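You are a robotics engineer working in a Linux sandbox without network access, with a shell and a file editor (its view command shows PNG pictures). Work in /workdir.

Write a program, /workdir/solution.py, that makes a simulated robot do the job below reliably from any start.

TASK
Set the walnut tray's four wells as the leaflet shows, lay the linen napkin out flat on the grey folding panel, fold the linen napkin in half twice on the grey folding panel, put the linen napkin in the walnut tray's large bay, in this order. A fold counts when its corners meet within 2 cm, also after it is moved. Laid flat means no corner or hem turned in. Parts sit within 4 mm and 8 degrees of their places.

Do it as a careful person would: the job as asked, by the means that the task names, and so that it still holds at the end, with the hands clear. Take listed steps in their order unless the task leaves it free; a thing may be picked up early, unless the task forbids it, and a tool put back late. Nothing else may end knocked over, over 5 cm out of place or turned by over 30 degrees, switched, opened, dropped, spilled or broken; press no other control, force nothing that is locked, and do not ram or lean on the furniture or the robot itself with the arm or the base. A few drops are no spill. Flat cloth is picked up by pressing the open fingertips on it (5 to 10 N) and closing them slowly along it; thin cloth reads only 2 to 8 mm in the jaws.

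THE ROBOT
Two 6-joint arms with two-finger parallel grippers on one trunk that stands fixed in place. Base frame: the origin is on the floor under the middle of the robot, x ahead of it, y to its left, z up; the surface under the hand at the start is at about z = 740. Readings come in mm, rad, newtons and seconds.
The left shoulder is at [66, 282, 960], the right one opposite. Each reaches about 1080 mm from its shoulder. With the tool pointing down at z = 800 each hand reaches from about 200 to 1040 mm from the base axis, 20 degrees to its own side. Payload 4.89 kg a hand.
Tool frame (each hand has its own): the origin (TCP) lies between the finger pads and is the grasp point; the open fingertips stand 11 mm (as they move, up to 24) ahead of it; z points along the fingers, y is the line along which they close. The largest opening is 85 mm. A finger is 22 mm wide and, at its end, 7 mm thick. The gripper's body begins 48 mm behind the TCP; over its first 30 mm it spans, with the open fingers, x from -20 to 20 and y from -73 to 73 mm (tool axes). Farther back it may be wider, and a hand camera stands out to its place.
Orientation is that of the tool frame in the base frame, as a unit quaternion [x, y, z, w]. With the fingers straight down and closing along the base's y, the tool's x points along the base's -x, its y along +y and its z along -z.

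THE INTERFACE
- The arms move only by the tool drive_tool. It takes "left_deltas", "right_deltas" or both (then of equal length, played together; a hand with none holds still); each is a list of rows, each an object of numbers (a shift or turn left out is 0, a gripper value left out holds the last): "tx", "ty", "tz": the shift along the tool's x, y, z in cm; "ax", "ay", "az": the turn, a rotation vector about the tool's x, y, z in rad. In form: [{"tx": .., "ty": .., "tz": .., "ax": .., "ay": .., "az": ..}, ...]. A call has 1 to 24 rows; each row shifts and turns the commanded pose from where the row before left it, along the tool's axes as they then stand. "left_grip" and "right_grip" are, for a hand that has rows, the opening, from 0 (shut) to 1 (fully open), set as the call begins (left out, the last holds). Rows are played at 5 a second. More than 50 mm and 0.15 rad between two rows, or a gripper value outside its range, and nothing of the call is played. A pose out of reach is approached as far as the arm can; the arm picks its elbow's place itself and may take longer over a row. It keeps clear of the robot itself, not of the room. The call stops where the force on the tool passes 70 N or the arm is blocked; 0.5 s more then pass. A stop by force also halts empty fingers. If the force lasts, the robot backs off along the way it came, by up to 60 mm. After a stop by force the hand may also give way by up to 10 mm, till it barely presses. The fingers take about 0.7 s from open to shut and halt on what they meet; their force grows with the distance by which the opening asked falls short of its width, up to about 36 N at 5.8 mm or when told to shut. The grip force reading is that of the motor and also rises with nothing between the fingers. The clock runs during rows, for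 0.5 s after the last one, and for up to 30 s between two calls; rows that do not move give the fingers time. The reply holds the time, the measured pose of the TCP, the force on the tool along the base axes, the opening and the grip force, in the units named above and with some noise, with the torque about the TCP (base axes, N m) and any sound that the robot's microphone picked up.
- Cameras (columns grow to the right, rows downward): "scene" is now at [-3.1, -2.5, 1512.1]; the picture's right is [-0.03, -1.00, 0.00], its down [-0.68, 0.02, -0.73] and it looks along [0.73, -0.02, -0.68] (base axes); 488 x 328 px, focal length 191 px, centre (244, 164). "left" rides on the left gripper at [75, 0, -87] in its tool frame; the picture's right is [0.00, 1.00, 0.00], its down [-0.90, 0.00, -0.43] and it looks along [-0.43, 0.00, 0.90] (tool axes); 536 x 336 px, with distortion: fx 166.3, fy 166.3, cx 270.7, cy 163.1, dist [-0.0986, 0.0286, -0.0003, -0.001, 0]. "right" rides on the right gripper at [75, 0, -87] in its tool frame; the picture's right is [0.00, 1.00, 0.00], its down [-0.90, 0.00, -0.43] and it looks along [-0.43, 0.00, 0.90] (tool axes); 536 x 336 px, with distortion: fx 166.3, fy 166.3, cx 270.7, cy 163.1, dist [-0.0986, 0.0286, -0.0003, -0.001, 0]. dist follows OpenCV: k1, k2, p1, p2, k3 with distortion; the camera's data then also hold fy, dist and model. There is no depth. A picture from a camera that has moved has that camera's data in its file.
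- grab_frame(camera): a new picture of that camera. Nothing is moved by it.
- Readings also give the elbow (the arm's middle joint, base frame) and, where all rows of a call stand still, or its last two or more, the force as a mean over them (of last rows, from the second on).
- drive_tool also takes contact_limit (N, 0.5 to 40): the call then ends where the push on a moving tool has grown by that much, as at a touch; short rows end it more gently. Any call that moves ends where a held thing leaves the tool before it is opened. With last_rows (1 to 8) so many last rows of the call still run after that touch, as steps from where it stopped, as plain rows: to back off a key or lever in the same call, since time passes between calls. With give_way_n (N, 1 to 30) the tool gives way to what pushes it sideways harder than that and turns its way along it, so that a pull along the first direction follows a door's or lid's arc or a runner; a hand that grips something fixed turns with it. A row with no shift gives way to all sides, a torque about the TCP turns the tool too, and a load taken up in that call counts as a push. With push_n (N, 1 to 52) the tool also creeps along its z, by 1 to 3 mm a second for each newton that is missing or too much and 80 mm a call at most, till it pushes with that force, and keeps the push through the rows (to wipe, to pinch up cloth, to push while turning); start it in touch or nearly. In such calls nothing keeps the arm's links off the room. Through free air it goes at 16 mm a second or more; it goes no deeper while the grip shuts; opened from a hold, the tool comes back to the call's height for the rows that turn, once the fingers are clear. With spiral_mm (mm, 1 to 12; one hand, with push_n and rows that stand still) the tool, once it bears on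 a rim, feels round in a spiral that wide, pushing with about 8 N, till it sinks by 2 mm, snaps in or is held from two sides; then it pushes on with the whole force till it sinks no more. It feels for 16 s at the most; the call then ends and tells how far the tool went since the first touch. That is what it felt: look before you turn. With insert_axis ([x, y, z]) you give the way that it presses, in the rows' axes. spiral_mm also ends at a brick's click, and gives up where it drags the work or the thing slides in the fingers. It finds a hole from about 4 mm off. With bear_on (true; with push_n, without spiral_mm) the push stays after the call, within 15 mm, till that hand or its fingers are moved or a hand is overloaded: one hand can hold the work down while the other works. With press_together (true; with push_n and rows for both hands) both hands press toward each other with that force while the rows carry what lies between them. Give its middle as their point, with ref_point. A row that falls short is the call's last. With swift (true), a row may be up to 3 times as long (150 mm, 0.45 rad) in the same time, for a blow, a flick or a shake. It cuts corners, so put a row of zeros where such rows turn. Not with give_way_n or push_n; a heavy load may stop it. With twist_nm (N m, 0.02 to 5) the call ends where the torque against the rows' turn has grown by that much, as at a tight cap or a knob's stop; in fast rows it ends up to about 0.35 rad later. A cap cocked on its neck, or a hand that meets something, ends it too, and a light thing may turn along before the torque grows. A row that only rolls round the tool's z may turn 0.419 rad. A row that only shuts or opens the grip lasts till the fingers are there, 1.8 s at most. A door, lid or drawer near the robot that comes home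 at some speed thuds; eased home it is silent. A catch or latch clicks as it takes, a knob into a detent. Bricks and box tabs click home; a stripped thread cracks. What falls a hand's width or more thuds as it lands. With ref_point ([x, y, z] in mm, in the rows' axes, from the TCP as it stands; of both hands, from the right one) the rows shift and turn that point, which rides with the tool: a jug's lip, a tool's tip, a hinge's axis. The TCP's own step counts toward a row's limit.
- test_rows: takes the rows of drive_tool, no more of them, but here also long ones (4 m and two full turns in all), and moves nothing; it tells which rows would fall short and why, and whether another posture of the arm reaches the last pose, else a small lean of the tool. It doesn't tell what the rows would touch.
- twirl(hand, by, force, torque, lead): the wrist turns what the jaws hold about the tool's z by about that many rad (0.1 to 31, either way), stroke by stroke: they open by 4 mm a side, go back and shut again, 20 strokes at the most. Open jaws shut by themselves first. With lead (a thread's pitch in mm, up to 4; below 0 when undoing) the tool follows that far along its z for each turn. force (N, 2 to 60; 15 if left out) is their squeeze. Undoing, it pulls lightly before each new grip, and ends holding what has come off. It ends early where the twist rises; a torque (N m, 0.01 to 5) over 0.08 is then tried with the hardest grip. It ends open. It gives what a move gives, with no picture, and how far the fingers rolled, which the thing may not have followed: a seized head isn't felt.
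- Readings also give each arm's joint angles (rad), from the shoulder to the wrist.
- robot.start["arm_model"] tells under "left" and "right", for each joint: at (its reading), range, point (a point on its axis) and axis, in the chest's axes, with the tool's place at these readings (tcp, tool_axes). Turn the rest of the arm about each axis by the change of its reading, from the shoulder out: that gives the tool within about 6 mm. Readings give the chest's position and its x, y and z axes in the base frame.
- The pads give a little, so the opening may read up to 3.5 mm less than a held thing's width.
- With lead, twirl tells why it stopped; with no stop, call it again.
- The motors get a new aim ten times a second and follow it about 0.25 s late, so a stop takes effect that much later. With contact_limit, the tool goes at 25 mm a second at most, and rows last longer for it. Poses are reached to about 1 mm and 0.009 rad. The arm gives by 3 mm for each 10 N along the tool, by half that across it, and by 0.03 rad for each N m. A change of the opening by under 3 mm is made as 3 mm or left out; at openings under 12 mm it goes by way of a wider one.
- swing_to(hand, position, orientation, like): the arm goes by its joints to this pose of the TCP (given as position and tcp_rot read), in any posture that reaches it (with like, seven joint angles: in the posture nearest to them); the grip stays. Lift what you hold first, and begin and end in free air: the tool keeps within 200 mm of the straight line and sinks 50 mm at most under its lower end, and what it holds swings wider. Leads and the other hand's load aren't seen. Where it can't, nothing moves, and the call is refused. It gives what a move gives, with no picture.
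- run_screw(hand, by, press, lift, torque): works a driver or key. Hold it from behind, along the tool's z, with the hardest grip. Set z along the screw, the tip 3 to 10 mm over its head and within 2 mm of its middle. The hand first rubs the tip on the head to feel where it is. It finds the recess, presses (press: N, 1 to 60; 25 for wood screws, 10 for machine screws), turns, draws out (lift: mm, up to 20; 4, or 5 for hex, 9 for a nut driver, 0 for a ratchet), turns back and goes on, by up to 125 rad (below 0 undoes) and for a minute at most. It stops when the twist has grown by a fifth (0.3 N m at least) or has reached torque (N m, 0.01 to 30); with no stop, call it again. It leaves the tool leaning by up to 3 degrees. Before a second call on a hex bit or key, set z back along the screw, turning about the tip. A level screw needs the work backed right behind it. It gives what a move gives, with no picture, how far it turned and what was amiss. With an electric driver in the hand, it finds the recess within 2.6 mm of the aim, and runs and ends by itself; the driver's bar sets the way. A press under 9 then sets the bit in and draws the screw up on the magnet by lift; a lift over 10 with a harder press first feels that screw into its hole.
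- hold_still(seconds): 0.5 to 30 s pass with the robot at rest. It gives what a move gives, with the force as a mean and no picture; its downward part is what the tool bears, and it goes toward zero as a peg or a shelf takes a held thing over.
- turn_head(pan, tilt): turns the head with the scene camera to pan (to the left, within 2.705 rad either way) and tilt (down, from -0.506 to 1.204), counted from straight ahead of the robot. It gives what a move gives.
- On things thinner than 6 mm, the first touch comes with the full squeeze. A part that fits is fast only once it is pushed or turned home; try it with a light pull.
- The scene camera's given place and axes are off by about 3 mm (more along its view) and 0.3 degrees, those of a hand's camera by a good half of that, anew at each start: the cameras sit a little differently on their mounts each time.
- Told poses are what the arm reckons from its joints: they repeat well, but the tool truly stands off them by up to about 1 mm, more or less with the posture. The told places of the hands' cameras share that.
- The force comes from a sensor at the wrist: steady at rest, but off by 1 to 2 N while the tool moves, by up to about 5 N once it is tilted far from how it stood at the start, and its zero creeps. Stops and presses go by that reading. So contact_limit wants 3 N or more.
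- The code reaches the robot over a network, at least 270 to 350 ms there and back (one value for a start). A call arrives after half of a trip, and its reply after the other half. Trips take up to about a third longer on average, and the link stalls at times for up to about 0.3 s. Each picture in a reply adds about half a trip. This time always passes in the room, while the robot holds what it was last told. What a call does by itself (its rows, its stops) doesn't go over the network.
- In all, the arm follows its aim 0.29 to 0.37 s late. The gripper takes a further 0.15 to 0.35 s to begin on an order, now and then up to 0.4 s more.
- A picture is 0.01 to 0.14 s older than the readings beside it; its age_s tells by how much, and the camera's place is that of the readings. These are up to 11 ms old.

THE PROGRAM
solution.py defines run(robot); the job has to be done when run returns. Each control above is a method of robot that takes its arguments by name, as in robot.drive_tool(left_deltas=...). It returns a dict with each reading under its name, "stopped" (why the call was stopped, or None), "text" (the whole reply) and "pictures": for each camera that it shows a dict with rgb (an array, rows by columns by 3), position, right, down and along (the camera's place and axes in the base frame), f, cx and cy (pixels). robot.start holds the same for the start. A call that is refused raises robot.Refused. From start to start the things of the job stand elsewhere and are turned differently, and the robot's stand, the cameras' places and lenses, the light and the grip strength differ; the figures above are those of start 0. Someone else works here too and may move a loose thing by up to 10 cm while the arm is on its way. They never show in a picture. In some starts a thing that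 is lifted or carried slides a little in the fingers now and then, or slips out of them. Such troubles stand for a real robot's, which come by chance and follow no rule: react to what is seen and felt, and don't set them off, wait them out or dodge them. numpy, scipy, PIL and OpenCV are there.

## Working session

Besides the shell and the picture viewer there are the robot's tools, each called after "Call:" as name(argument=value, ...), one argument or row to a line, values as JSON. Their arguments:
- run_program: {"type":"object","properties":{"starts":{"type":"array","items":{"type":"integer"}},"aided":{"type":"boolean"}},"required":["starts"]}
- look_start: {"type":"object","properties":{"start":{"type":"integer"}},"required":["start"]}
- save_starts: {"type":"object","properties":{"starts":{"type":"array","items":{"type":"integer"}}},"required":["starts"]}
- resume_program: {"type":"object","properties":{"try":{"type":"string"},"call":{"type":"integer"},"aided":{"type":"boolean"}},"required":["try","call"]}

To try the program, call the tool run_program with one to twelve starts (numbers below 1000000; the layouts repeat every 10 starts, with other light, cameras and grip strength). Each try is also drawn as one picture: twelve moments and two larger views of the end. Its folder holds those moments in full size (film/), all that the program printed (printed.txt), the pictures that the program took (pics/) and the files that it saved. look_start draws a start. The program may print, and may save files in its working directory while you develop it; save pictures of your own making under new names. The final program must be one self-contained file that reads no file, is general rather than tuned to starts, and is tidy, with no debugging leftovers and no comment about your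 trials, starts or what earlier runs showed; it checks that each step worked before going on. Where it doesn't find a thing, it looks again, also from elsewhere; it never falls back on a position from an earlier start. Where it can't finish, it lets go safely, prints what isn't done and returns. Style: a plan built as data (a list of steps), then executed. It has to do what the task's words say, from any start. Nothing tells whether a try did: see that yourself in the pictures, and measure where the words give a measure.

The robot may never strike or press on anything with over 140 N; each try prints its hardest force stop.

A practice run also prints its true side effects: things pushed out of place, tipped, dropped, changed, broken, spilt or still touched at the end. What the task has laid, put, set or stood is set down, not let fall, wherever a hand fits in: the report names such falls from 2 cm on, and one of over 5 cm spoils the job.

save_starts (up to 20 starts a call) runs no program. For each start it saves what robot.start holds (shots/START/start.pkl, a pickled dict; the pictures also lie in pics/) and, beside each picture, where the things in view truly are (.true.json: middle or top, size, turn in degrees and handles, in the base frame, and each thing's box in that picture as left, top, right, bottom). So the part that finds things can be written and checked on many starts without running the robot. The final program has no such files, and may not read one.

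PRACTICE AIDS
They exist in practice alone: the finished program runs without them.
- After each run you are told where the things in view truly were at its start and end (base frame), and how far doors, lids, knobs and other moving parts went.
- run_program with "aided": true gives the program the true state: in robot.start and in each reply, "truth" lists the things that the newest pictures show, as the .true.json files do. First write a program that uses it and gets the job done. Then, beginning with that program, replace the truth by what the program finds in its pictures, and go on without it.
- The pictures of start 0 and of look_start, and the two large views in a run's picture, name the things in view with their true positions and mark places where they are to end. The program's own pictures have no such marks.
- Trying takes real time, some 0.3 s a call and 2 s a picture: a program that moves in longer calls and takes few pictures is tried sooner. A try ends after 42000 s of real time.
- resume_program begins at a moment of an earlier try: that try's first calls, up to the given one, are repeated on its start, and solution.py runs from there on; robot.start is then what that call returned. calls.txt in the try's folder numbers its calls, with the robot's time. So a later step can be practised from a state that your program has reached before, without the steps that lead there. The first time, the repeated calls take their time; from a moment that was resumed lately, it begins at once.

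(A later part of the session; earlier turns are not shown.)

```bash
cd /workdir && cat src/a_core.py
```

```text
"""Plate a cafe gourmand: desserts into the tray's wells, then a twice-folded napkin into its bay.

Lengths are in mm, angles in degrees, all in the robot's base frame.
"""
import itertools
import math
from collections import namedtuple

import cv2
import numpy as np
from scipy import ndimage, optimize
from scipy.spatial.transform import Rotation

LEFT, RIGHT = HANDS = ("left", "right")
TABLE = 740.0
UP = np.array([0.0, 0.0, 1.0])
FULLY_OPEN = 85.0
FARTHEST = 1000.0
CAMERA_ON_TOOL = np.array([75.0, 0.0, -87.0])
SHOULDER = {LEFT: np.array([60.0, 420.0, 960.0]), RIGHT: np.array([60.0, -420.0, 960.0])}
REST = {LEFT: (600.0, 400.0, 980.0), RIGHT: (600.0, -480.0, 980.0)}


class Trouble(Exception):
    """A step did not work."""


# ---------------------------------------------------------------- geometry

Pose = namedtuple("Pose", "at axes")


def unit(v):
    return np.asarray(v, float) / np.linalg.norm(v)


def heading(v):
    return math.degrees(math.atan2(v[1], v[0]))


def toward(angle):
    return np.array([math.cos(math.radians(angle)), math.sin(math.radians(angle))])


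def across(v):
    """The vector a quarter turn to the left of v."""
    return np.array([-v[1], v[0]])


def wrapped(angle):
    return (angle + 180.0) % 360.0 - 180.0


def gap(a, b):
    return float(np.linalg.norm(np.asarray(a, float)[:2] - np.asarray(b, float)[:2]))


def point(xy, z):
    """Points with the x and y of xy at the height z."""
    xy = np.asarray(xy, float)[..., :2]
    return np.concatenate([xy, np.broadcast_to(z, xy.shape[:-1])[..., None]], -1)


def tool_axes(yaw, lean=0.0, lean_to=None):
    """Fingers down, the camera on the side opposite to yaw, the fingers leaning toward lean_to."""
    upright = Rotation.from_euler("z", yaw, degrees=True).as_matrix() @ np.diag([-1.0, 1.0, -1.0])
    hinge = point(-across(toward(yaw if lean_to is None else lean_to)), 0.0)
    return Rotation.from_rotvec(hinge * math.radians(lean)).as_matrix() @ upright


def finger_length(opening):
    """How far the fingertips stand ahead of the TCP."""
    return 24.0 - 13.0 * (opening / FULLY_OPEN) ** 2.6


def posture(hand, pose):
    """The span from shoulder to wrist and the roll of the last joint that a pose asks for."""
    along = pose.axes[:, 2]
    wrist = pose.at - 242.0 * along - SHOULDER[hand]
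    swing = math.degrees(math.asin(min(1.0, 134.0 / math.hypot(wrist[0], wrist[1]))))
    side = point(across(toward(heading(wrist) + (swing if hand == LEFT else -swing))), 0.0)
    link = unit(np.cross(along, side))
    ahead = -pose.axes[:, 0]
    roll = math.degrees(math.atan2(np.cross(link, ahead) @ -along, link @ ahead))
    return float(np.linalg.norm(wrist - side * (wrist @ side) - 100.0 * link)), roll


def reaches(hand, pose, span_limit=798.0):
    span, roll = posture(hand, pose)
    return span < span_limit and abs(roll) < 160.0


def vantage(hand, xy, z, yaw):
    """A pose with the camera over xy and about that yaw; short of xy where the arm does not reach."""
    inward = unit(SHOULDER[hand][:2] - xy[:2])
    for short in np.arange(0.0, 600.0, 15.0):
        for turn in sorted(range(-170, 181, 10), key=abs):
            axes = tool_axes(yaw + turn)
            pose = Pose(point(xy[:2] + short * inward, z) - axes @ CAMERA_ON_TOOL, axes)
            if reaches(hand, pose) and pose.at[0] < FARTHEST:
                return pose
    raise Trouble("no place to look from")


def raised(pose, by):
    return Pose(pose.at + by * UP, pose.axes)


def at_height(pose, z):
    return Pose(point(pose.at, z), pose.axes)


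# ---------------------------------------------------------------- the robot

class View:
    """One picture with the camera that took it."""

    def __init__(self, picture, shift=(0.0, 0.0, 0.0)):
        self.rgb = np.asarray(picture["rgb"], np.float32)
        self.origin = np.array(picture["position"], float) + shift
        self.axes = np.array([picture["right"], picture["down"], picture["along"]], float)
        self.focal = np.array([picture["f"], picture.get("fy") or picture["f"]])
        self.centre = np.array([picture["cx"], picture["cy"]], float)
        self.dist = np.zeros(5) if picture.get("dist") is None else np.array(picture["dist"], float)

    def pixels(self, points):
        local = (np.asarray(points, float) - self.origin) @ self.axes.T
        x, y = np.moveaxis(local[..., :2] / np.maximum(local[..., 2:], 1e-3), -1, 0)
        r2 = np.minimum(x * x + y * y, 25.0)
        k1, k2, p1, p2, k3 = self.dist
        radial = 1 + r2 * (k1 + r2 * (k2 + r2 * k3))
        bent = np.stack([x * radial + 2 * p1 * x * y + p2 * (r2 + 2 * x * x),
                         y * radial + 2 * p2 * x * y + p1 * (r2 + 2 * y * y)], -1)
        return bent * self.focal + self.centre


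class Rig:
    """The two arms and their cameras."""

    def __init__(self, robot):
        self.robot = robot
        self.readings = robot.start
        self.mount_error = {hand: np.zeros(3) for hand in HANDS}

    def pose(self, hand):
        return Pose(np.array(self.readings[hand + "_position"], float),
                    Rotation.from_quat(self.readings[hand + "_tcp_rot"]).as_matrix())

    def opening(self, hand):
        return self.readings[hand + "_opening"]

    def force(self, hand):
        return np.array(self.readings[hand + "_contact_force"], float)

    def _play(self, rows, grip, how):
        """Play rows for one or both hands; gives the reason for a stop, or None."""
        count = len(next(iter(rows.values())))
        for first in range(0, count, 24):
            call = {hand + "_deltas": rows[hand][first:first + 24] for hand in rows}
            if grip is not None and first == 0:
                call.update({hand + "_grip": min(grip / FULLY_OPEN, 1.0) for hand in rows})
            self.readings = self.robot.drive_tool(**call, **how)
            if self.readings["stopped"]:
                return self.readings["stopped"]
        return None

    @staticmethod
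    def _turn(hand, start, end):
        """The turn between two poses, the way round that keeps the last joint within its range."""
        turn = Rotation.from_matrix(start.axes.T @ end.axes).as_rotvec()
        if abs(posture(hand, end)[1] - posture(hand, start)[1] + math.degrees(turn[2])) > 180.0:
            turn = turn - 2 * math.pi * unit(turn)
        return turn

    def follow(self, stations, step=45.0, grip=None, settle=0, **how):
        """Go in straight lines through stations, each a {hand: pose}, in rows of at most step mm."""
        here = {hand: self.pose(hand) for hand in stations[0]}
        rows = {hand: [] for hand in here}
        for station in stations:
            turns = {hand: self._turn(hand, here[hand], station[hand]) for hand in here}
            count = math.ceil(max(max(np.linalg.norm(station[hand].at - here[hand].at) / step,
                                      np.linalg.norm(turns[hand]) / 0.145, 1.0) for hand in here))
            for hand, (at, axes) in here.items():
                shift, turn = (station[hand].at - at) / count / 10.0, turns[hand] / count
                for _ in range(count):
                    values = [*(axes.T @ shift), *turn]
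                    rows[hand].append(dict(zip(("tx", "ty", "tz", "ax", "ay", "az"), map(float, values))))
                    axes = axes @ Rotation.from_rotvec(turn).as_matrix()
            here = station
        return self._play({hand: rows[hand] + [{}] * settle for hand in rows}, grip, how)

    def move(self, hand, *poses, **how):
        return self.follow([{hand: pose} for pose in poses], **how)

    def stay(self, hands, rows, grip=None, **how):
        return self._play({hand: [{}] * rows for hand in hands}, grip, how)

    def travel(self, goals, clear=880.0, **how):
        """Take empty hands to {hand: pose}, crossing no lower than the height clear."""
        def lifted(poses):
            return {hand: at_height(pose, max(pose.at[2], clear)) for hand, pose in poses.items()}
        here = {hand: self.pose(hand) for hand in goals}
        if min(pose.at[2] for pose in here.values()) < clear - 30.0:
            self.follow([lifted(here)])
        low = min(pose.at[2] for pose in goals.values()) < clear
        stop = self.follow([lifted(goals), goals] if low else [goals], **how)
        if stop:
            raise Trouble(f"the arm was stopped on its way: {stop}")

    def rest(self, *hands):
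        away = {hand: Pose(np.array(REST[hand]), tool_axes(0.0)) for hand in hands
                if np.linalg.norm(self.pose(hand).at - REST[hand]) > 20.0}
        if away:
            self.travel(away, grip=FULLY_OPEN)

    def picture(self, hand):
        return self.robot.grab_frame(camera=hand)["pictures"][hand]

    def view(self, hand):
        return View(self.picture(hand), self.pose(hand).axes @ self.mount_error[hand])

    def look_down(self, hand, xy, z, yaw=0.0):
        """Bring the hand's camera to the height z over xy, or as near to that as it gets, and take a view."""
        self.travel({hand: vantage(hand, xy, z, yaw)}, clear=min(z - 90.0, 880.0), grip=FULLY_OPEN)
        return self.view(hand)
```

```bash
cd /workdir && cat src/b_see.py
```

```text
# ---------------------------------------------------------------- seeing

class Colours:
    """Sampled colours as brightness and as log ratios of red and of blue to green."""

    def __init__(self, rgb):
        red, green, blue = np.moveaxis(np.maximum(np.nan_to_num(rgb), 0.0) + 4.0, -1, 0)
        self.seen = np.isfinite(rgb[..., 0])
        self.light = (red + green + blue) / 3.0
        self.red, self.blue = np.log(red / green), np.log(blue / green)
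        self.warmth = self.red - self.blue
        self.neutral = self.seen & (abs(self.red) < 0.17) & (abs(self.blue) < 0.2)
        self.table = (self.red < -0.15) & (self.blue > 0.15)
        self.wood = (self.red > 0.12) & (self.blue < 0.03) & (self.blue > -0.45)
        self.orange = (self.red > 0.12) & (self.blue < -0.3)
        self.green = (self.red < -0.07) & (self.blue < -0.28)
        self.pink = (self.red > 0.28) & (self.blue > 0.08)


def sample(view, points):
    """The picture's colours at points of the room, NaN outside the picture."""
    pixels = view.pixels(points).astype(np.float32)
    grid = pixels.reshape(-1, pixels.shape[-2], 2)
    rgb = cv2.remap(view.rgb, grid[..., 0], grid[..., 1], cv2.INTER_LINEAR,
                    borderMode=cv2.BORDER_CONSTANT, borderValue=(np.nan,) * 3)
    return rgb.reshape(*pixels.shape[:-1], 3)


class Chart(Colours):
    """A picture redrawn as seen from straight above, true to scale at the height z."""

    def __init__(self, view, low, high, z, cell):
        self.low, self.cell = np.array(low, float), cell
        self.xy = np.stack(np.meshgrid(np.arange(low[0], high[0], cell), np.arange(low[1], high[1], cell),
                                       indexing="ij"), -1)
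        super().__init__(sample(view, point(self.xy, z)))

    def ring_mean(self, values, inner, outer):
        """The mean of values over a ring round every cell."""
        half = int(outer / self.cell) + 1
        radius = np.hypot(*np.mgrid[-half:half + 1, -half:half + 1]) * self.cell
        ring = ((radius >= inner) & (radius <= outer)).astype(np.float32)
        return cv2.filter2D(values.astype(np.float32), -1, ring / ring.sum(), borderType=cv2.BORDER_CONSTANT)

    def largest(self, mask, speck):
        """The largest patch of a mask with its holes filled, ignoring whatever is narrower than speck."""
        size = max(int(speck / self.cell), 1)
        labels, count = ndimage.label(ndimage.binary_opening(mask, np.ones((size, size))))
        if not count:
            return np.zeros_like(mask)
        return ndimage.binary_fill_holes(labels == 1 + np.argmax(np.bincount(labels.ravel())[1:]))

    def area(self, mask):
        return mask.sum() * self.cell ** 2


WORKTOP = (520.0, -860.0), (1060.0, 600.0)


def circle(centre, radii, count=48):
    angles = np.linspace(0.0, 2 * math.pi, count, endpoint=False)
    return np.asarray(centre)[:2] + np.multiply.outer(radii, np.stack([np.cos(angles), np.sin(angles)], -1))


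def best_near(cost, start, steps):
    """The minimum of cost near start, for first steps of the given sizes."""
    start = np.asarray(start, float)
    simplex = np.vstack([start, start + np.diag(steps)])
    return optimize.minimize(cost, start, method="Nelder-Mead",
                             options={"initial_simplex": simplex, "xatol": 0.03, "fatol": 1e-4}).x


def tumbler_likeness(chart):
    rim = chart.ring_mean(chart.light, 24.5, 28.5) + 1.0
    darker = np.maximum(chart.ring_mean(chart.light, 15, 22), chart.ring_mean(chart.light, 31, 36))
    plain = np.clip(5.0 * chart.ring_mean(chart.neutral, 0, 27) - 3.5, 0.0, 1.0)
    return np.clip(5.0 * (rim - darker) / rim, 0.0, 1.5) * plain


def mousse_likeness(chart):
    berry = np.minimum(chart.ring_mean(chart.red > 0.35, 0, 11) / 0.2, 1.0)
    cream = chart.neutral & (chart.light > 0.75 * ndimage.maximum_filter(chart.light, int(50 / chart.cell)))
    rim = np.clip(chart.ring_mean(cream, 13, 19) - 0.6 * chart.ring_mean(cream, 24, 30), 0.0, 1.0)
    return 1.3 * berry * rim


def cake_likeness(chart):
    top = chart.ring_mean(chart.light, 3, 11) + 1.0
    crust = np.clip(4.0 * (top - chart.ring_mean(chart.light, 15, 19)) / top, 0.0, 1.0)
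    crust *= np.clip(2.0 * chart.ring_mean((chart.red > 0.15) & ~chart.orange, 12, 18) / 0.6, 0.0, 1.0)
    return crust * (chart.ring_mean(chart.orange, 0, 11) - 2.0 * chart.ring_mean(chart.orange, 24, 32))


def macaron_likeness(colour):
    def likeness(chart):
        shell = getattr(chart, colour)
        return chart.ring_mean(shell, 0, 21) - 0.5 * chart.ring_mean(shell, 24, 30)
    return likeness


# width: as gripped; tips: their height over its foot; face: the height, and rings: the radii, of what shows its middle
Dessert = namedtuple("Dessert", "name width height squeeze tips face rings likeness")
TUMBLER = Dessert("espresso tumbler", 56.0, 56.0, 6.0, 24.0, 56.0, (20.0, 30.0), tumbler_likeness)
MOUSSE = Dessert("mousse glass", 46.0, 52.0, 6.0, 18.0, 41.0, (15.0, 24.0), mousse_likeness)
CAKE = Dessert("fluted cake", 40.0, 41.0, 4.0, 10.0, 38.0, (4.0, 19.0), cake_likeness)
PISTACHIO = Dessert("pistachio macaron", 44.0, 23.0, 3.5, 7.0, 18.0, (18.0, 24.0), macaron_likeness("green"))
RASPBERRY = Dessert("raspberry macaron", 44.0, 23.0, 3.5, 6.0, 18.0, (18.0, 24.0), macaron_likeness("pink"))
DESSERTS = TUMBLER, MOUSSE, CAKE, PISTACHIO, RASPBERRY


def spot(view, dessert, foot=TABLE + 2.5, near=None, within=150.0):
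    """Where a dessert stands upright in the picture, or None."""
    box = WORKTOP if near is None else (near[:2] - within - 40.0, near[:2] + within + 40.0)
    chart = Chart(view, *box, foot + dessert.face, 2.0 if near is None else 1.5)
    likeness = dessert.likeness(chart) * (chart.ring_mean(chart.seen, 0, 24) > 0.9)
    if near is not None:
        likeness = likeness * (np.linalg.norm(chart.xy - near[:2], axis=-1) < within)
    best = np.unravel_index(np.argmax(likeness), likeness.shape)
    return chart.xy[best] if likeness[best] > 0.45 else None


def middle(view, dessert, guess, foot):
    """The point near guess round which the dessert, seen from above, looks alike on all sides."""
    radii = np.arange(*dessert.rings, 0.7)

    def unevenness(xy):
        rgb = np.nan_to_num(sample(view, point(circle(xy, radii), foot + dessert.face)))
        return np.abs(rgb - np.median(rgb, axis=1, keepdims=True)).mean()
    start = min((guess + np.array(step) for step in itertools.product((-2.0, 0.0, 2.0), repeat=2)), key=unevenness)
    return best_near(unevenness, start, (1.0, 1.0))


def slate_share(view, xy, dessert, panel):
    """How much of the ground round a dessert, seen from above, is the slate."""
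    above = view.origin[2] - TABLE
    ring = circle(xy, dessert.width / 2 * above / (above - dessert.height) + 5.0)
    ground = Colours(sample(view, point(ring, TABLE + 2.5)))
    return np.mean(~ground.table & (ring[:, 1] > panel[1][1] + 4.0) & (ring[:, 0] > panel[0][0] - 30.0))


class Tray(namedtuple("Tray", "x y turn")):
    """The tray's place. In its own axes the wells run along +u, left to right, and the bay lies toward +v."""

    HALF = np.array([128.0, 154.0])
    BAY_FROM, BAY_MIDDLE = -80.0, (0.0, 38.0)
    FLOOR, BOARD, RIM = TABLE + 7.0, TABLE + 11.0, TABLE + 17.0
    WELLS = np.array([[-93.5, -117.5], [-29.0, -117.5], [32.5, -117.5], [93.5, -117.5]])
    WELL_RADII = 21.7, 22.7, 22.9, 24.2

    def place(self, uv):
        u = toward(self.turn)
        return np.array(self[:2]) + np.asarray(uv, float) @ np.array([u, across(u)])

    def local(self, xy):
        u = toward(self.turn)
        return (np.asarray(xy, float)[..., :2] - self[:2]) @ np.array([u, across(u)]).T

    def corners(self):
        return self.place(self.HALF * np.array([[-1, -1], [1, -1], [1, 1], [-1, 1]]))

    def outline_fit(self, view, width=1.5):
        """How well the tray's outline parts wood from ground in the picture."""
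        share = np.linspace(-0.95, 0.95, 50)
        normals = np.repeat([[1.0, 0.0], [-1.0, 0.0], [0.0, 1.0], [0.0, -1.0]], len(share), axis=0)
        edge = (normals + np.tile(share, 4)[:, None] * abs(normals[:, ::-1])) * self.HALF
        wall_shows = np.sum((self.local(view.origin) - edge) * normals, -1) > 0.0
        z = np.where(wall_shows, TABLE, np.where(edge[:, 1] > self.BAY_FROM, self.RIM, self.BOARD))
        inner, outer = (Colours(sample(view, point(self.place(edge + side * normals), z))) for side in (-width, width))
        step = np.clip(inner.warmth, -0.1, 0.4) - np.clip(outer.warmth, -0.1, 0.4)
        usable = inner.seen & outer.seen & ~(inner.neutral & outer.neutral & (inner.light + outer.light < 150.0))
        return np.sum(step * usable) / max(usable.sum(), 60)

    def wells_fit(self, view, wells=range(4), width=0.8):
        """How well the rims of these wells show in the picture."""
        total = 0.0
        for well in wells:
            radii = self.WELL_RADII[well] + np.array([-width, width])
            rim = Colours(sample(view, point(circle(self.place(self.WELLS[well]), radii), self.BOARD)))
            step = np.clip(np.log(rim.light[1] / rim.light[0]), -0.08, 0.15)
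            total += np.mean(step * rim.seen.all(axis=0) * (rim.warmth.min(axis=0) > 0.15))
        return total / 4.0

    def fitted(self, view, wells=()):
        """This place adjusted to the picture, by the outline and the given empty wells."""
        tray = self
        for width in (8.0, 3.0):
            tray = Tray(*best_near(lambda p: -Tray(*p).outline_fit(view, width), tray, (width, width, width / 3)))
        return Tray(*best_near(lambda p: -Tray(*p).outline_fit(view) - 2.0 * Tray(*p).wells_fit(view, wells),
                               tray, (1.0, 1.0, 0.4)))


def find_tray(view, like=None):
    """The tray's place in a picture that shows it whole, or None. With like, the turn nearest to that one."""
    chart = Chart(view, *WORKTOP, Tray.BOARD, 3.0)
    wood = chart.largest(chart.wood, 18.0)
    if not 0.6 < chart.area(wood) / (4 * Tray.HALF.prod()) < 1.3:
        return None
    centre, _, turn = cv2.minAreaRect(chart.xy[wood].astype(np.float32))
    trays = [Tray(*centre, wrapped(turn + quarter)) for quarter in (0, 90, 180, 270)]
    if like is not None:
        return min(trays, key=lambda tray: abs(wrapped(tray.turn - like.turn))).fitted(view)
    return max((tray.fitted(view) for tray in trays),
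               key=lambda tray: tray.outline_fit(view, 3.0) + 4.0 * tray.wells_fit(view, width=2.0))


PANEL_SIZE = 420.0


def find_panel(views):
    """The near right and far left corners of the grey panel, or None."""
    votes = 0.0
    for view in views:
        chart = Chart(view, WORKTOP[0], (1160.0, WORKTOP[1][1]), TABLE, 2.0)
        grey = chart.largest(chart.neutral & (chart.light > 1.15 * np.median(chart.light[chart.table]))
                             & (chart.xy[..., 0] > chart.xy[chart.largest(chart.table, 10.0)][:, 0].min() + 20.0), 40.0)
        votes = votes + grey - chart.table.astype(np.float32)
    size = int(PANEL_SIZE / chart.cell)
    score = cv2.matchTemplate(votes.astype(np.float32), np.ones((size, size), np.float32), cv2.TM_CCORR)
    best = np.unravel_index(np.argmax(score), score.shape)
    return (chart.xy[best], chart.xy[best] + PANEL_SIZE) if score[best] > 0.4 * size * size else None


def mount_error(shots, tray):
    """How far the hand's camera sits off its told place (tool axes), from (picture, pose) shots of the empty tray."""
    def misfit(p):
        views = [View(picture, pose.axes @ p[3:]) for picture, pose in shots]
        return -sum(Tray(*p[:3]).outline_fit(view) + 2.0 * Tray(*p[:3]).wells_fit(view) for view in views)
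    singles = [tray.fitted(View(picture), range(4)) for picture, _ in shots]
    wells = np.concatenate([single.place(Tray.WELLS.mean(axis=0)) for single in singles])
    terms = np.vstack([np.hstack([np.eye(2), -pose.axes[:2, :2]]) for _, pose in shots])
    solved = np.linalg.lstsq(terms, wells, rcond=None)[0]
    turned = Tray(0.0, 0.0, singles[0].turn)
    found = [*(solved[:2] - turned.place(Tray.WELLS.mean(axis=0))), turned.turn, *solved[2:], 0.0]
    for _ in range(2):
        found = best_near(misfit, found, (0.7, 0.7, 0.3, 0.7, 0.7, 1.0))
    return found[3:]
```

```bash
cd /workdir && cat src/c_serve.py src/e_main.py; cat dev/build.sh dev/aid.py dev/wrap.py
```

```text
# ---------------------------------------------------------------- the table as last seen

NAPKIN = 300.0
TRAY_MAY_SHIFT, TRAY_MAY_TURN = 44.0, 25.0
SURVEY_SPOTS = {LEFT: [(705.0, 200.0), (700.0, 400.0), (700.0, 0.0), (850.0, 300.0)],
                RIGHT: [(750.0, -440.0), (700.0, -150.0), (700.0, -650.0), (850.0, -350.0)]}


def other(hand):
    return LEFT if hand == RIGHT else RIGHT


class Table:
    """What is known of the things on the table."""

    def __init__(self, rig):
        self.rig = rig
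        self.panel = self.tray = self.tray_at_first = None
        self.places = {}
        self.served = []
        self.cloth = np.zeros((0, 2))

    def overviews(self, *hands):
        """Views from high above, one place after the other."""
        for spots in zip(*(SURVEY_SPOTS[hand] for hand in hands)):
            for hand, xy in zip(hands, spots):
                self.make_way(hand, xy)
                yield self.rig.look_down(hand, np.array(xy), 1135.0)

    def make_way(self, hand, xy):
        if gap(self.rig.pose(other(hand)).at, xy) < 450.0:
            self.rig.rest(other(hand))

    def note(self, view):
        """Take down the loose desserts and the napkin that an overview shows."""
        for dessert in DESSERTS:
            xy = None if dessert in self.served else spot(view, dessert)
            if xy is not None and gap(xy, view.origin) < 420.0:
                self.places[dessert] = xy
        chart = Chart(view, *WORKTOP, TABLE + 8.0, 4.0)
        cloth = chart.largest(chart.orange & ~chart.wood, 30.0)
        if chart.area(cloth) > 0.2 * NAPKIN ** 2:
            self.cloth = chart.xy[::4, ::4][cloth[::4, ::4]]

    def seek(self, dessert):
        self.places.pop(dessert, None)
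        for view in self.overviews(LEFT, RIGHT):
            self.note(view)
            if dessert in self.places:
                return
        raise Trouble(f"the {dessert.name} is nowhere seen standing")

    def seek_tray(self):
        for view in self.overviews(RIGHT):
            tray = find_tray(view, like=self.tray if self.served else None)
            if tray is not None and tray.outline_fit(view, 3.0) > 0.2:
                self.set_tray(tray)
                return
        raise Trouble("the tray is nowhere seen")

    def set_tray(self, tray):
        for dessert in self.served:
            self.places[dessert] = tray.place(self.tray.local(self.places[dessert]))
        self.tray = tray

    def free_wells(self, *beside):
        taken = [self.places[dessert] for dessert in (*self.served, *beside)]
        return [well for well, xy in enumerate(self.tray.place(Tray.WELLS)) if all(gap(xy, t) > 45.0 for t in taken)]

    def look_at_wells(self, yaw=0.0):
        view = self.rig.look_down(RIGHT, self.tray.place(Tray.WELLS.mean(axis=0)), 935.0, yaw)
        self.set_tray(self.tray.fitted(view, self.free_wells()))

    def tray_stands(self, view):
        """Whether a view from close by shows the tray where it was."""
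        tray = self.tray.fitted(view)
        moved = max(gap(a, b) for a, b in zip(tray.place(Tray.WELLS), self.tray.place(Tray.WELLS)))
        return tray.outline_fit(view, 3.0) > 0.15 and moved < 6.0

    def obstacles(self, beside=None):
        """Rows of x, y, radius and top for what stands on the table."""
        rows = [(*xy, 12.0, TABLE + 25.0) for xy in self.cloth]
        for dessert, xy in self.places.items():
            if dessert is not beside:
                stacked = dessert in self.served and dessert is RASPBERRY
                rows.append((*xy, dessert.width / 2 + 1.0, Tray.FLOOR + dessert.height * (2 if stacked else 1)))
        return np.array(rows).reshape(-1, 4)

    def napkin_room(self):
        """The near right and far left corners of where the napkin is to lie."""
        near, left = self.panel[0][0] + 12.0, self.panel[1][1] - 8.0
        return np.array([near, left - NAPKIN]), np.array([near + NAPKIN, left])


def survey(table):
    """Find the panel, the tray and the desserts, and how the right hand's camera sits on its mount."""
    rig, views = table.rig, []
    rig.travel({hand: vantage(hand, np.array(SURVEY_SPOTS[hand][0]), 1135.0, 0.0) for hand in HANDS})
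    for view in table.overviews(LEFT, RIGHT):
        views.append(view)
        table.note(view)
        table.panel = find_panel(views)
        if len(views) > 1 and table.panel is not None and len(table.places) == len(DESSERTS):
            break
    if table.panel is None:
        raise Trouble("the panel is nowhere seen")
    table.seek_tray()
    shots = []
    for yaw in (85.0, -85.0):
        rig.travel({RIGHT: vantage(RIGHT, table.tray.place(Tray.WELLS.mean(axis=0)), 935.0, yaw)}, clear=845.0)
        shots.append((rig.picture(RIGHT), rig.pose(RIGHT)))
    error = mount_error(shots, table.tray)
    if np.linalg.norm(error) < 10.0:
        rig.mount_error[RIGHT] = error
    table.set_tray(table.tray.fitted(View(shots[-1][0], shots[-1][1].axes @ rig.mount_error[RIGHT]), range(4)))
    table.tray_at_first = table.tray


# ---------------------------------------------------------------- room for the napkin

def intrusion(table, tray):
    """How far the tray reaches into the napkin's room and a margin round it."""
    return tray.corners()[:, 1].max() - (table.napkin_room()[0][1] - 22.0)


def tray_aside(table):
    """The least shift and turn of the tray, within what is allowed, that clears the napkin's room best."""
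    first = table.tray_at_first
    options = {Tray(first.x, first.y - shift, first.turn + turn): shift + 3.0 * abs(turn)
               for shift in np.linspace(0.0, TRAY_MAY_SHIFT, 12)
               for turn in np.linspace(-TRAY_MAY_TURN, TRAY_MAY_TURN, 21)}
    return min(options, key=lambda tray: 50.0 * max(intrusion(table, tray), 0.0) + options[tray])


def rim_hold(tray, uv, yaw, lean):
    axes = tool_axes(tray.turn + yaw, lean)
    tips = point(tray.place(uv), Tray.FLOOR + 2.0 + 11.0 * abs(axes[2, 0]))
    return Pose(tips - finger_length(10.0) * axes[:, 2], axes)


def best_rim_hold(tray, goal):
    """Where on the rim the tray can be led to its goal with the least twist on the fingers."""
    shift, turn = np.array(goal[:2]) - tray[:2], math.radians(goal.turn - tray.turn)
    holds = [((side * 123.0, v), yaw) for side in (-1, 1) for v in range(-50, 126, 25) for yaw in (90, -90)]
    holds += [((u, 149.0), yaw) for u in range(-100, 101, 25) for yaw in (0, 180)]
    options = []
    for (uv, yaw), lean in itertools.product(holds, range(-24, 25, 8)):
        poses = [rim_hold(t, uv, yaw, lean) for t in (tray, goal)]
        if all(reaches(RIGHT, raised(pose, z)) and pose.at[0] < FARTHEST for pose in poses for z in (0.0, 60.0)):
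            arm = (tray.place(uv) + goal.place(uv) - tray[:2] - goal[:2]) / 2
            twist = abs(turn * (Tray.HALF ** 2).sum() / 3 - across(arm) @ shift)
            options.append((twist + 30.0 * abs(lean), uv, yaw, lean))
    if not options:
        raise Trouble("the tray's rim is out of reach")
    return min(options)[1:]


def make_room(table):
    """Slide the tray a little aside where it lies on the part of the panel that the napkin needs."""
    rig, goal = table.rig, tray_aside(table)
    for _ in range(3):
        tray = table.tray
        allowed = (gap(tray, table.tray_at_first) < TRAY_MAY_SHIFT + 3.0
                   and abs(wrapped(tray.turn - table.tray_at_first.turn)) < TRAY_MAY_TURN + 2.5)
        if allowed and intrusion(table, tray) < max(intrusion(table, goal), 0.0) + 6.0:
            return
        goal = goal._replace(turn=tray.turn + wrapped(goal.turn - tray.turn))
        hold = best_rim_hold(tray, goal)
        start = rim_hold(tray, *hold)
        rig.travel({RIGHT: raised(start, 20.0)}, clear=845.0, grip=30.0)
        if table.tray_stands(rig.view(RIGHT)) and not rig.move(RIGHT, start, step=8.0, contact_limit=8.0):
            rig.stay([RIGHT], 4, grip=0.0)
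            stages = [Tray(*(np.array(tray) + share * (np.array(goal) - tray))) for share in np.linspace(0.1, 1, 10)]
            if rig.opening(RIGHT) > 5.0:
                rig.move(RIGHT, *(rim_hold(stage, *hold) for stage in stages), contact_limit=30.0)
            rig.stay([RIGHT], 2, grip=30.0)
        table.seek_tray()
        table.look_at_wells()


# ---------------------------------------------------------------- the desserts

Sighting = namedtuple("Sighting", "xy foot askew")
Held = namedtuple("Held", "hand dessert height yaw lean")


def hold_pose(dessert, xy, foot, yaw, lean):
    """The pose in which the hand holds a dessert that stands at xy with its foot at that height."""
    axes = tool_axes(yaw, lean)
    lowest = finger_length(dessert.width) * -axes[2, 2] + 11.0 * abs(axes[2, 0])
    return Pose(point(xy, foot + dessert.tips + lowest), axes)


def can_hold(hand, pose):
    return reaches(hand, pose) and reaches(hand, raised(pose, 75.0))


def clearance(xy, yaw, reach, obstacles):
    """The room between each obstacle and fingers that stand out by reach to both sides of xy."""
    side, apart = across(toward(yaw)), obstacles[:, :2] - xy
    beside = apart - np.clip(apart @ side, -reach, reach)[:, None] * side
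    return np.linalg.norm(beside, axis=1) - obstacles[:, 2] - 13.0


def roomiest_yaw(table, hand, dessert, xy, lean, liked):
    """The yaw near the liked one in which the open fingers have room round the dessert, or None."""
    obstacles = table.obstacles(beside=dessert)
    scores = {yaw: np.min(clearance(xy, yaw, dessert.width / 2 + 22.0, obstacles), initial=20.0)
              - 0.04 * abs(wrapped(yaw - liked))
              for yaw in liked + np.arange(-180.0, 180.0, 10.0)
              if can_hold(hand, hold_pose(dessert, xy, TABLE, yaw, lean))}
    return max(scores, key=scores.get, default=None)


def well_approach(tray, dessert, well):
    """The yaw and lean for setting a dessert into a well, the fingers as near crosswise to the row as can be."""
    options = [(2.0 * abs(lean) + abs(skew) + 0.02 * abs(wrapped(yaw)), wrapped(yaw), lean)
               for way, skew, lean in itertools.product((0, 180), range(-45, 46, 15), range(-28, 29, 4))
               for yaw in [tray.turn + way + skew]
               if can_hold(RIGHT, hold_pose(dessert, tray.place(Tray.WELLS[well]), Tray.FLOOR, yaw, lean))]
    if not options:
        raise Trouble("the well is out of reach")
    return min(options)[1:]


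def sight(table, hand, dessert, yaw):
    """Look at a dessert from straight above. None if it is gone from there or the hand is too short."""
    for _ in range(3):
        table.make_way(hand, table.places[dessert])
        view = table.rig.look_down(hand, table.places[dessert], 935.0, yaw)
        xy = spot(view, dessert, near=table.places[dessert])
        if xy is None:
            table.seek(dessert)
            return None
        table.places[dessert] = xy
        if gap(xy, view.origin) < 18.0:
            if np.all(abs(table.tray.local(xy)) < Tray.HALF + dessert.width / 2):
                foot, askew = Tray.FLOOR + 2.0, True
                if PISTACHIO in table.served and gap(xy, table.places[PISTACHIO]) < 25.0:
                    foot = Tray.FLOOR + PISTACHIO.height
            else:
                share = slate_share(view, xy, dessert, table.panel)
                foot, askew = TABLE + 5.0 * min(share / 0.6, 1.0), 0.1 < share < 0.95
            table.places[dessert] = middle(view, dessert, xy, foot)
            return Sighting(table.places[dessert], foot, askew)
    return None


def pick_up(table, hand, dessert, seen, yaw, lean):
    """Close the fingers gently round the dessert. None if it was not where it had been seen."""
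    rig, pose = table.rig, hold_pose(dessert, seen.xy, seen.foot, yaw, lean)
    over = raised(pose, dessert.height - dessert.tips + 10.0)
    rig.travel({hand: over}, clear=848.0, grip=dessert.width + 20.0)
    xy = spot(rig.view(hand), dessert, seen.foot, near=seen.xy)
    if xy is not None and gap(xy, seen.xy) > 15.0:
        table.places[dessert] = xy
        return None
    if not rig.move(hand, pose, step=8.0, contact_limit=6.0):
        asked = dessert.width - dessert.squeeze
        rig.stay([hand], 3, grip=asked)
        if rig.opening(hand) > asked + 0.7:
            return Held(hand, dessert, rig.pose(hand).at[2] - seen.foot, yaw, lean)
    rig.stay([hand], 2, grip=dessert.width + 20.0)
    rig.move(hand, over, step=20.0)
    return None


def carry(table, held, goal, yaw, floor=TABLE):
    """Carry a dessert low over the table to goal, turning it to yaw and rising only over what is in the way."""
    rig, dessert = table.rig, held.dessert
    start = rig.pose(held.hand)
    rolls = [posture(held.hand, pose)[1] for pose in (start, Pose(point(goal, start.at[2]), tool_axes(yaw, held.lean)))]
    turn = wrapped(yaw - held.yaw)
    turn -= 360.0 * round((turn - rolls[1] + rolls[0]) / 360.0)
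    shares = np.linspace(0.0, 1.0, 2 + int(max(gap(start.at, goal) / 25.0, abs(turn) / 8.0)))
    places = start.at[:2] + shares[:, None] * (goal - start.at[:2])
    yaws = held.yaw + shares * turn
    obstacles, floors = table.obstacles(beside=dessert), []
    for xy, angle in zip(places, yaws):
        touched = ((clearance(xy, angle, dessert.width / 2 + 12.0, obstacles) < 4.0)
                   | (np.linalg.norm(obstacles[:, :2] - xy, axis=1) < obstacles[:, 2] + dessert.width / 2 + 7.0))
        over_tray = np.all(abs(table.tray.local(xy)) < Tray.HALF + 60.0)
        floors.append(np.max(obstacles[touched, 3], initial=max(floor, Tray.RIM if over_tray else TABLE + 5.0)))
    floors = ndimage.maximum_filter1d(floors, 3, mode="nearest")
    steps = abs(np.subtract.outer(range(len(shares)), range(len(shares))))
    heights = np.max(floors - 15.0 * steps, axis=1) + 12.0 + held.height
    stop = rig.move(held.hand, *(Pose(point(xy, z), tool_axes(angle, held.lean))
                                 for xy, z, angle in zip(places, heights, yaws)), step=30.0)
    table.places[dessert] = rig.pose(held.hand).at[:2]
    if stop or rig.opening(held.hand) < dessert.width - dessert.squeeze + 0.5:
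        return None
    return held._replace(yaw=yaw)


def let_go(table, hand, dessert):
    rig = table.rig
    rig.stay([hand], 2, grip=dessert.width + 12.0)
    rig.move(hand, at_height(rig.pose(hand), max(rig.pose(hand).at[2], 848.0)), step=25.0)


def set_down(table, held, xy, foot):
    """Lower a dessert till it stands and let go. Gives by how much it came to rest too high."""
    rig, hand = table.rig, held.hand
    pose = Pose(point(xy, foot + held.height), tool_axes(held.yaw, held.lean))
    for height, step in ((12.0, 15.0), (9.0, 3.0), (-9.0, 1.2)):
        if rig.move(hand, raised(pose, height), step=step, contact_limit=3.5):
            break
    too_high = rig.pose(hand).at[2] - pose.at[2]
    table.places[held.dessert] = np.array(xy)
    let_go(table, hand, held.dessert)
    return too_high


def free_spot(table, hand, dessert):
    """A clear place on the panel that both hands reach."""
    spots = [np.array([x, table.panel[1][1] - inset]) for x in (740.0, 680.0, 780.0) for inset in range(80, 300, 40)]
    obstacles = table.obstacles(beside=dessert)

    def worth(xy):
        room = np.min(np.linalg.norm(obstacles[:, :2] - xy, axis=1) - obstacles[:, 2], initial=90.0)
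        return min(room, np.max(abs(table.tray.local(xy)) - Tray.HALF)) - 0.05 * abs(xy[1] + 50.0)
    return max((xy for xy in spots if can_hold(hand, hold_pose(dessert, xy, TABLE, 0.0, 0.0))), key=worth)


def to_panel(table, held):
    """Stand a held dessert upright on the panel."""
    xy = free_spot(table, held.hand, held.dessert)
    table.make_way(held.hand, xy)
    fits = [yaw for yaw in (held.yaw, 0.0) if can_hold(held.hand, hold_pose(held.dessert, xy, TABLE, yaw, held.lean))]
    carried = carry(table, held, xy, fits[0] if fits else 0.0)
    if carried:
        set_down(table, carried, xy, TABLE)
    else:
        let_go(table, held.hand, held.dessert)


def to_well(table, held, well, foot, yaw):
    """Set a held dessert into a well. Gives by how much it came to rest too high, or None if it did not get there."""
    xy, side = table.tray.place(Tray.WELLS[well]), across(toward(table.tray.turn))
    ways_in = [way for way in (xy + 70.0 * side, xy - 70.0 * side)
               if can_hold(RIGHT, hold_pose(held.dessert, way, foot, yaw, held.lean))]
    way_in = min(ways_in, key=lambda way: gap(way, table.places[held.dessert]), default=xy)
    carried = carry(table, held, way_in, yaw)
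    if carried and not table.tray_stands(table.rig.view(RIGHT)):
        to_panel(table, carried)
        table.seek_tray()
        table.look_at_wells()
        return None
    carried = carried and carry(table, carried, xy, yaw, floor=foot)
    if not carried:
        let_go(table, RIGHT, held.dessert)
        return None
    return set_down(table, carried, xy, foot)


def offset_from_well(table, dessert, well, foot, yaw):
    """How far the dessert is seen to stand off the middle of its well."""
    view = table.rig.look_down(RIGHT, table.tray.place(Tray.WELLS[well]), 935.0, yaw)
    if not table.tray_stands(view):
        table.seek_tray()
        view = table.rig.look_down(RIGHT, table.tray.place(Tray.WELLS[well]), 935.0, yaw)
    xy = spot(view, dessert, foot, near=table.places[dessert])
    if xy is None:
        return math.inf
    table.places[dessert] = middle(view, dessert, xy, foot)
    table.set_tray(table.tray.fitted(view, table.free_wells(dessert)))
    return gap(table.places[dessert], table.tray.place(Tray.WELLS[well]))


def serve(table, dessert, well, on=None):
    """Set a dessert into a well, or on the dessert in it. Where it cannot go straight, it goes by way of the panel."""
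    foot = Tray.FLOOR + (on.height if on else 0.0)
    doubts = 0
    for _ in range(14):
        if dessert not in table.places:
            table.seek(dessert)
        yaw, lean = well_approach(table.tray, dessert, well)
        xy = table.places[dessert]
        direct = can_hold(RIGHT, hold_pose(dessert, xy + 25.0 * unit(xy - SHOULDER[RIGHT][:2]), TABLE, 0.0, 0.0))
        hand = RIGHT if direct or xy[1] < -150.0 else LEFT
        liked = yaw if hand == RIGHT else 0.0
        seen = sight(table, hand, dessert, liked)
        if seen is None:
            continue
        straight = hand == RIGHT and not seen.askew
        for grip_lean in ([lean] if straight else []) + [0.0, 8.0, 16.0, 24.0]:
            grip_yaw = roomiest_yaw(table, hand, dessert, seen.xy, grip_lean, liked)
            if grip_yaw is not None:
                break
        else:
            raise Trouble(f"the {dessert.name} is out of reach")
        held = pick_up(table, hand, dessert, seen, grip_yaw, grip_lean)
        if held and not (straight and grip_lean == lean):
            to_panel(table, held)
        elif held:
            too_high = to_well(table, held, well, foot, yaw)
            if too_high is not None and offset_from_well(table, dessert, well, foot, yaw) < 2.8:
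                doubts += 1
                if abs(too_high) < 2.5 or doubts > 2:
                    table.served.append(dessert)
                    return
    raise Trouble(f"the {dessert.name} does not sit in its place")


# ---------------------------------------------------------------- the plan

# The wells count from the left for someone who has them in front of the bay, as on the leaflet.
PLAN = [
    ("look over the table", survey, ()),
    ("make room on the panel", make_room, ()),
    ("espresso tumbler into the first well", serve, (TUMBLER, 0)),
    ("mousse glass into the second well", serve, (MOUSSE, 1)),
    ("fluted cake into the third well", serve, (CAKE, 2)),
    ("pistachio macaron into the fourth well", serve, (PISTACHIO, 3)),
    ("raspberry macaron onto the pistachio one", serve, (RASPBERRY, 3, PISTACHIO)),
#NAPKIN#
]


def let_go_safely(rig):
    """Lower whatever the hands still hold, open them and take them clear."""
    holding = [hand for hand in HANDS if 0.5 < rig.opening(hand) < 60.0]
    if holding:
        rig.follow([{hand: at_height(rig.pose(hand), TABLE + 35.0) for hand in holding}], contact_limit=4.0)
        for hand in holding:
            rig.stay([hand], 2, grip=rig.opening(hand) + 15.0)
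    rig.rest(*HANDS)


def run(robot):
    rig = Rig(robot)
    table = Table(rig)
    for number, (_, action, arguments) in enumerate(PLAN):
        try:
            action(table, *arguments)
        except (Trouble, robot.Refused) as trouble:
            print(f"Stopped: {trouble}. Not done:", "; ".join(step[0] for step in PLAN[number:]))
            try:
                let_go_safely(rig)
            except (Trouble, robot.Refused) as further:
                print(f"The hands may not be clear: {further}")
            return
    rig.rest(*HANDS)
    print("All steps are done.")
#!/bin/bash
# dev build: sources + logging wrappers (+ optional experiment file that redefines things)
cd /workdir; { cat src/a_core.py src/b_see.py src/c_serve.py; [ -f src/d_napkin.py ] && cat src/d_napkin.py; cat src/e_main.py dev/aid.py "$@" dev/wrap.py; } > solution.py; python3 -c "import solution"


# ---------------------------------------------------------------- dev helpers
import pickle,sys,traceback
SHOTS=[]; TRUTH={}; LOG=[]
def _take(T):
    T=T.get('things') if isinstance(T,dict) else T
    for t in T or []: TRUTH[t['name']]=t
def _picture(self,camera):
    r=self.robot.grab_frame(camera=camera); _take(r.get('truth'))
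    f=sys._getframe(1); names=[]
    while f and len(names)<4: names.append(f.f_code.co_name); f=f.f_back
    tag=[n for n in names if n not in('view','look_down','<genexpr>','<listcomp>','<dictcomp>','w')][0]
    SHOTS.append(dict(tag=tag,t=self.readings['clock'],cam=camera,pic=r['pictures'][camera],truth=dict(TRUTH),pose=tuple(self.pose(camera)) if camera!='scene' else None,err=self.mount_error.get(camera)))
    log(f'   pic#{len(SHOTS)-1}',camera,tag)
    return r['pictures'][camera]
Rig.picture=_picture
def fmt(x):
    if isinstance(x,Dessert): return x.name[:4]
    if isinstance(x,(float,np.floating)): return f'{x:.1f}'
    if isinstance(x,(tuple,list,np.ndarray)): return '('+' '.join(fmt(y) for y in x)+')' if len(x)<9 else '..'
    if isinstance(x,dict): return '{'+' '.join(f'{k}:{fmt(v)}' for k,v in x.items())+'}'
    return str(x) if isinstance(x,(str,int,bool,np.bool_,np.integer,type(None))) else ''
RIG=[]
def log(*a): LOG.append((f"{RIG[0].readings['clock']:.0f} " if RIG else '')+' '.join(fmt(x) for x in a))
_init=Rig.__init__
def _i(self,robot): _init(self,robot); RIG[:]=[self]; _take(robot.start.get('truth'))
Rig.__init__=_i
_play=Rig._play
def _p(self,rows,grip,how):
    s=_play(self,rows,grip,how)
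    if s and not('contact_limit' in how and 'left the tool' not in s and 'block' not in s): log('   STOP',s[:90])
    return s
Rig._play=_p
def traced(*names):
    G=globals()
    for n in names:
        def mk(f,n):
            def w(*a,**k):
                r=f(*a,**k); rd=RIG[0].readings
                log(n,*[x for x in a if isinstance(x,(str,Dessert))],'->',r,*([(rd['left_opening'],rd['left_gripper_force'],rd['right_opening'],rd['right_gripper_force'])] if n in('pick_up','pinch') else []))
                return r
            return w
        if n in G: G[n]=mk(G[n],n)
def dump():
    pickle.dump(SHOTS,open('shots.pkl','wb')); open('log.txt','w').write('\n'.join(LOG)+'\n')
def layout():
    return {92:0,-48:1,147:2,-165:3,103:4,164:5,-95:6,-41:7,109:8,113:9}[int(round(TRUTH['walnut tray']['yaw']))]
def top(v,x0,x1,y0,y1,z=740,res=1.):
    X,Y=np.meshgrid(np.arange(x1,x0,-res),np.arange(y1,y0,-res),indexing='ij')
    uv=v.pixels(np.stack([X,Y,X*0+z],-1)).astype(np.float32)
    return cv2.remap(v.rgb,uv[...,0],uv[...,1],cv2.INTER_CUBIC).clip(0,255).astype(np.uint8)

traced('sight','pick_up','set_down','offset_from_well','tray_aside','best_rim_hold','mount_error','find_tray','well_approach','pinch')
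_ts=Table.tray_stands
def _t(self,view):
    r=_ts(self,view); t=self.tray.fitted(view); log('tray_stands',r,round(gap(t,self.tray),1),f'{t.outline_fit(view,3.):.2f}'); return r
Table.tray_stands=_t
_run=run
def run(robot):
    try: _run(robot)
    except Exception: print(traceback.format_exc()[-500:])
    finally: dump()
```

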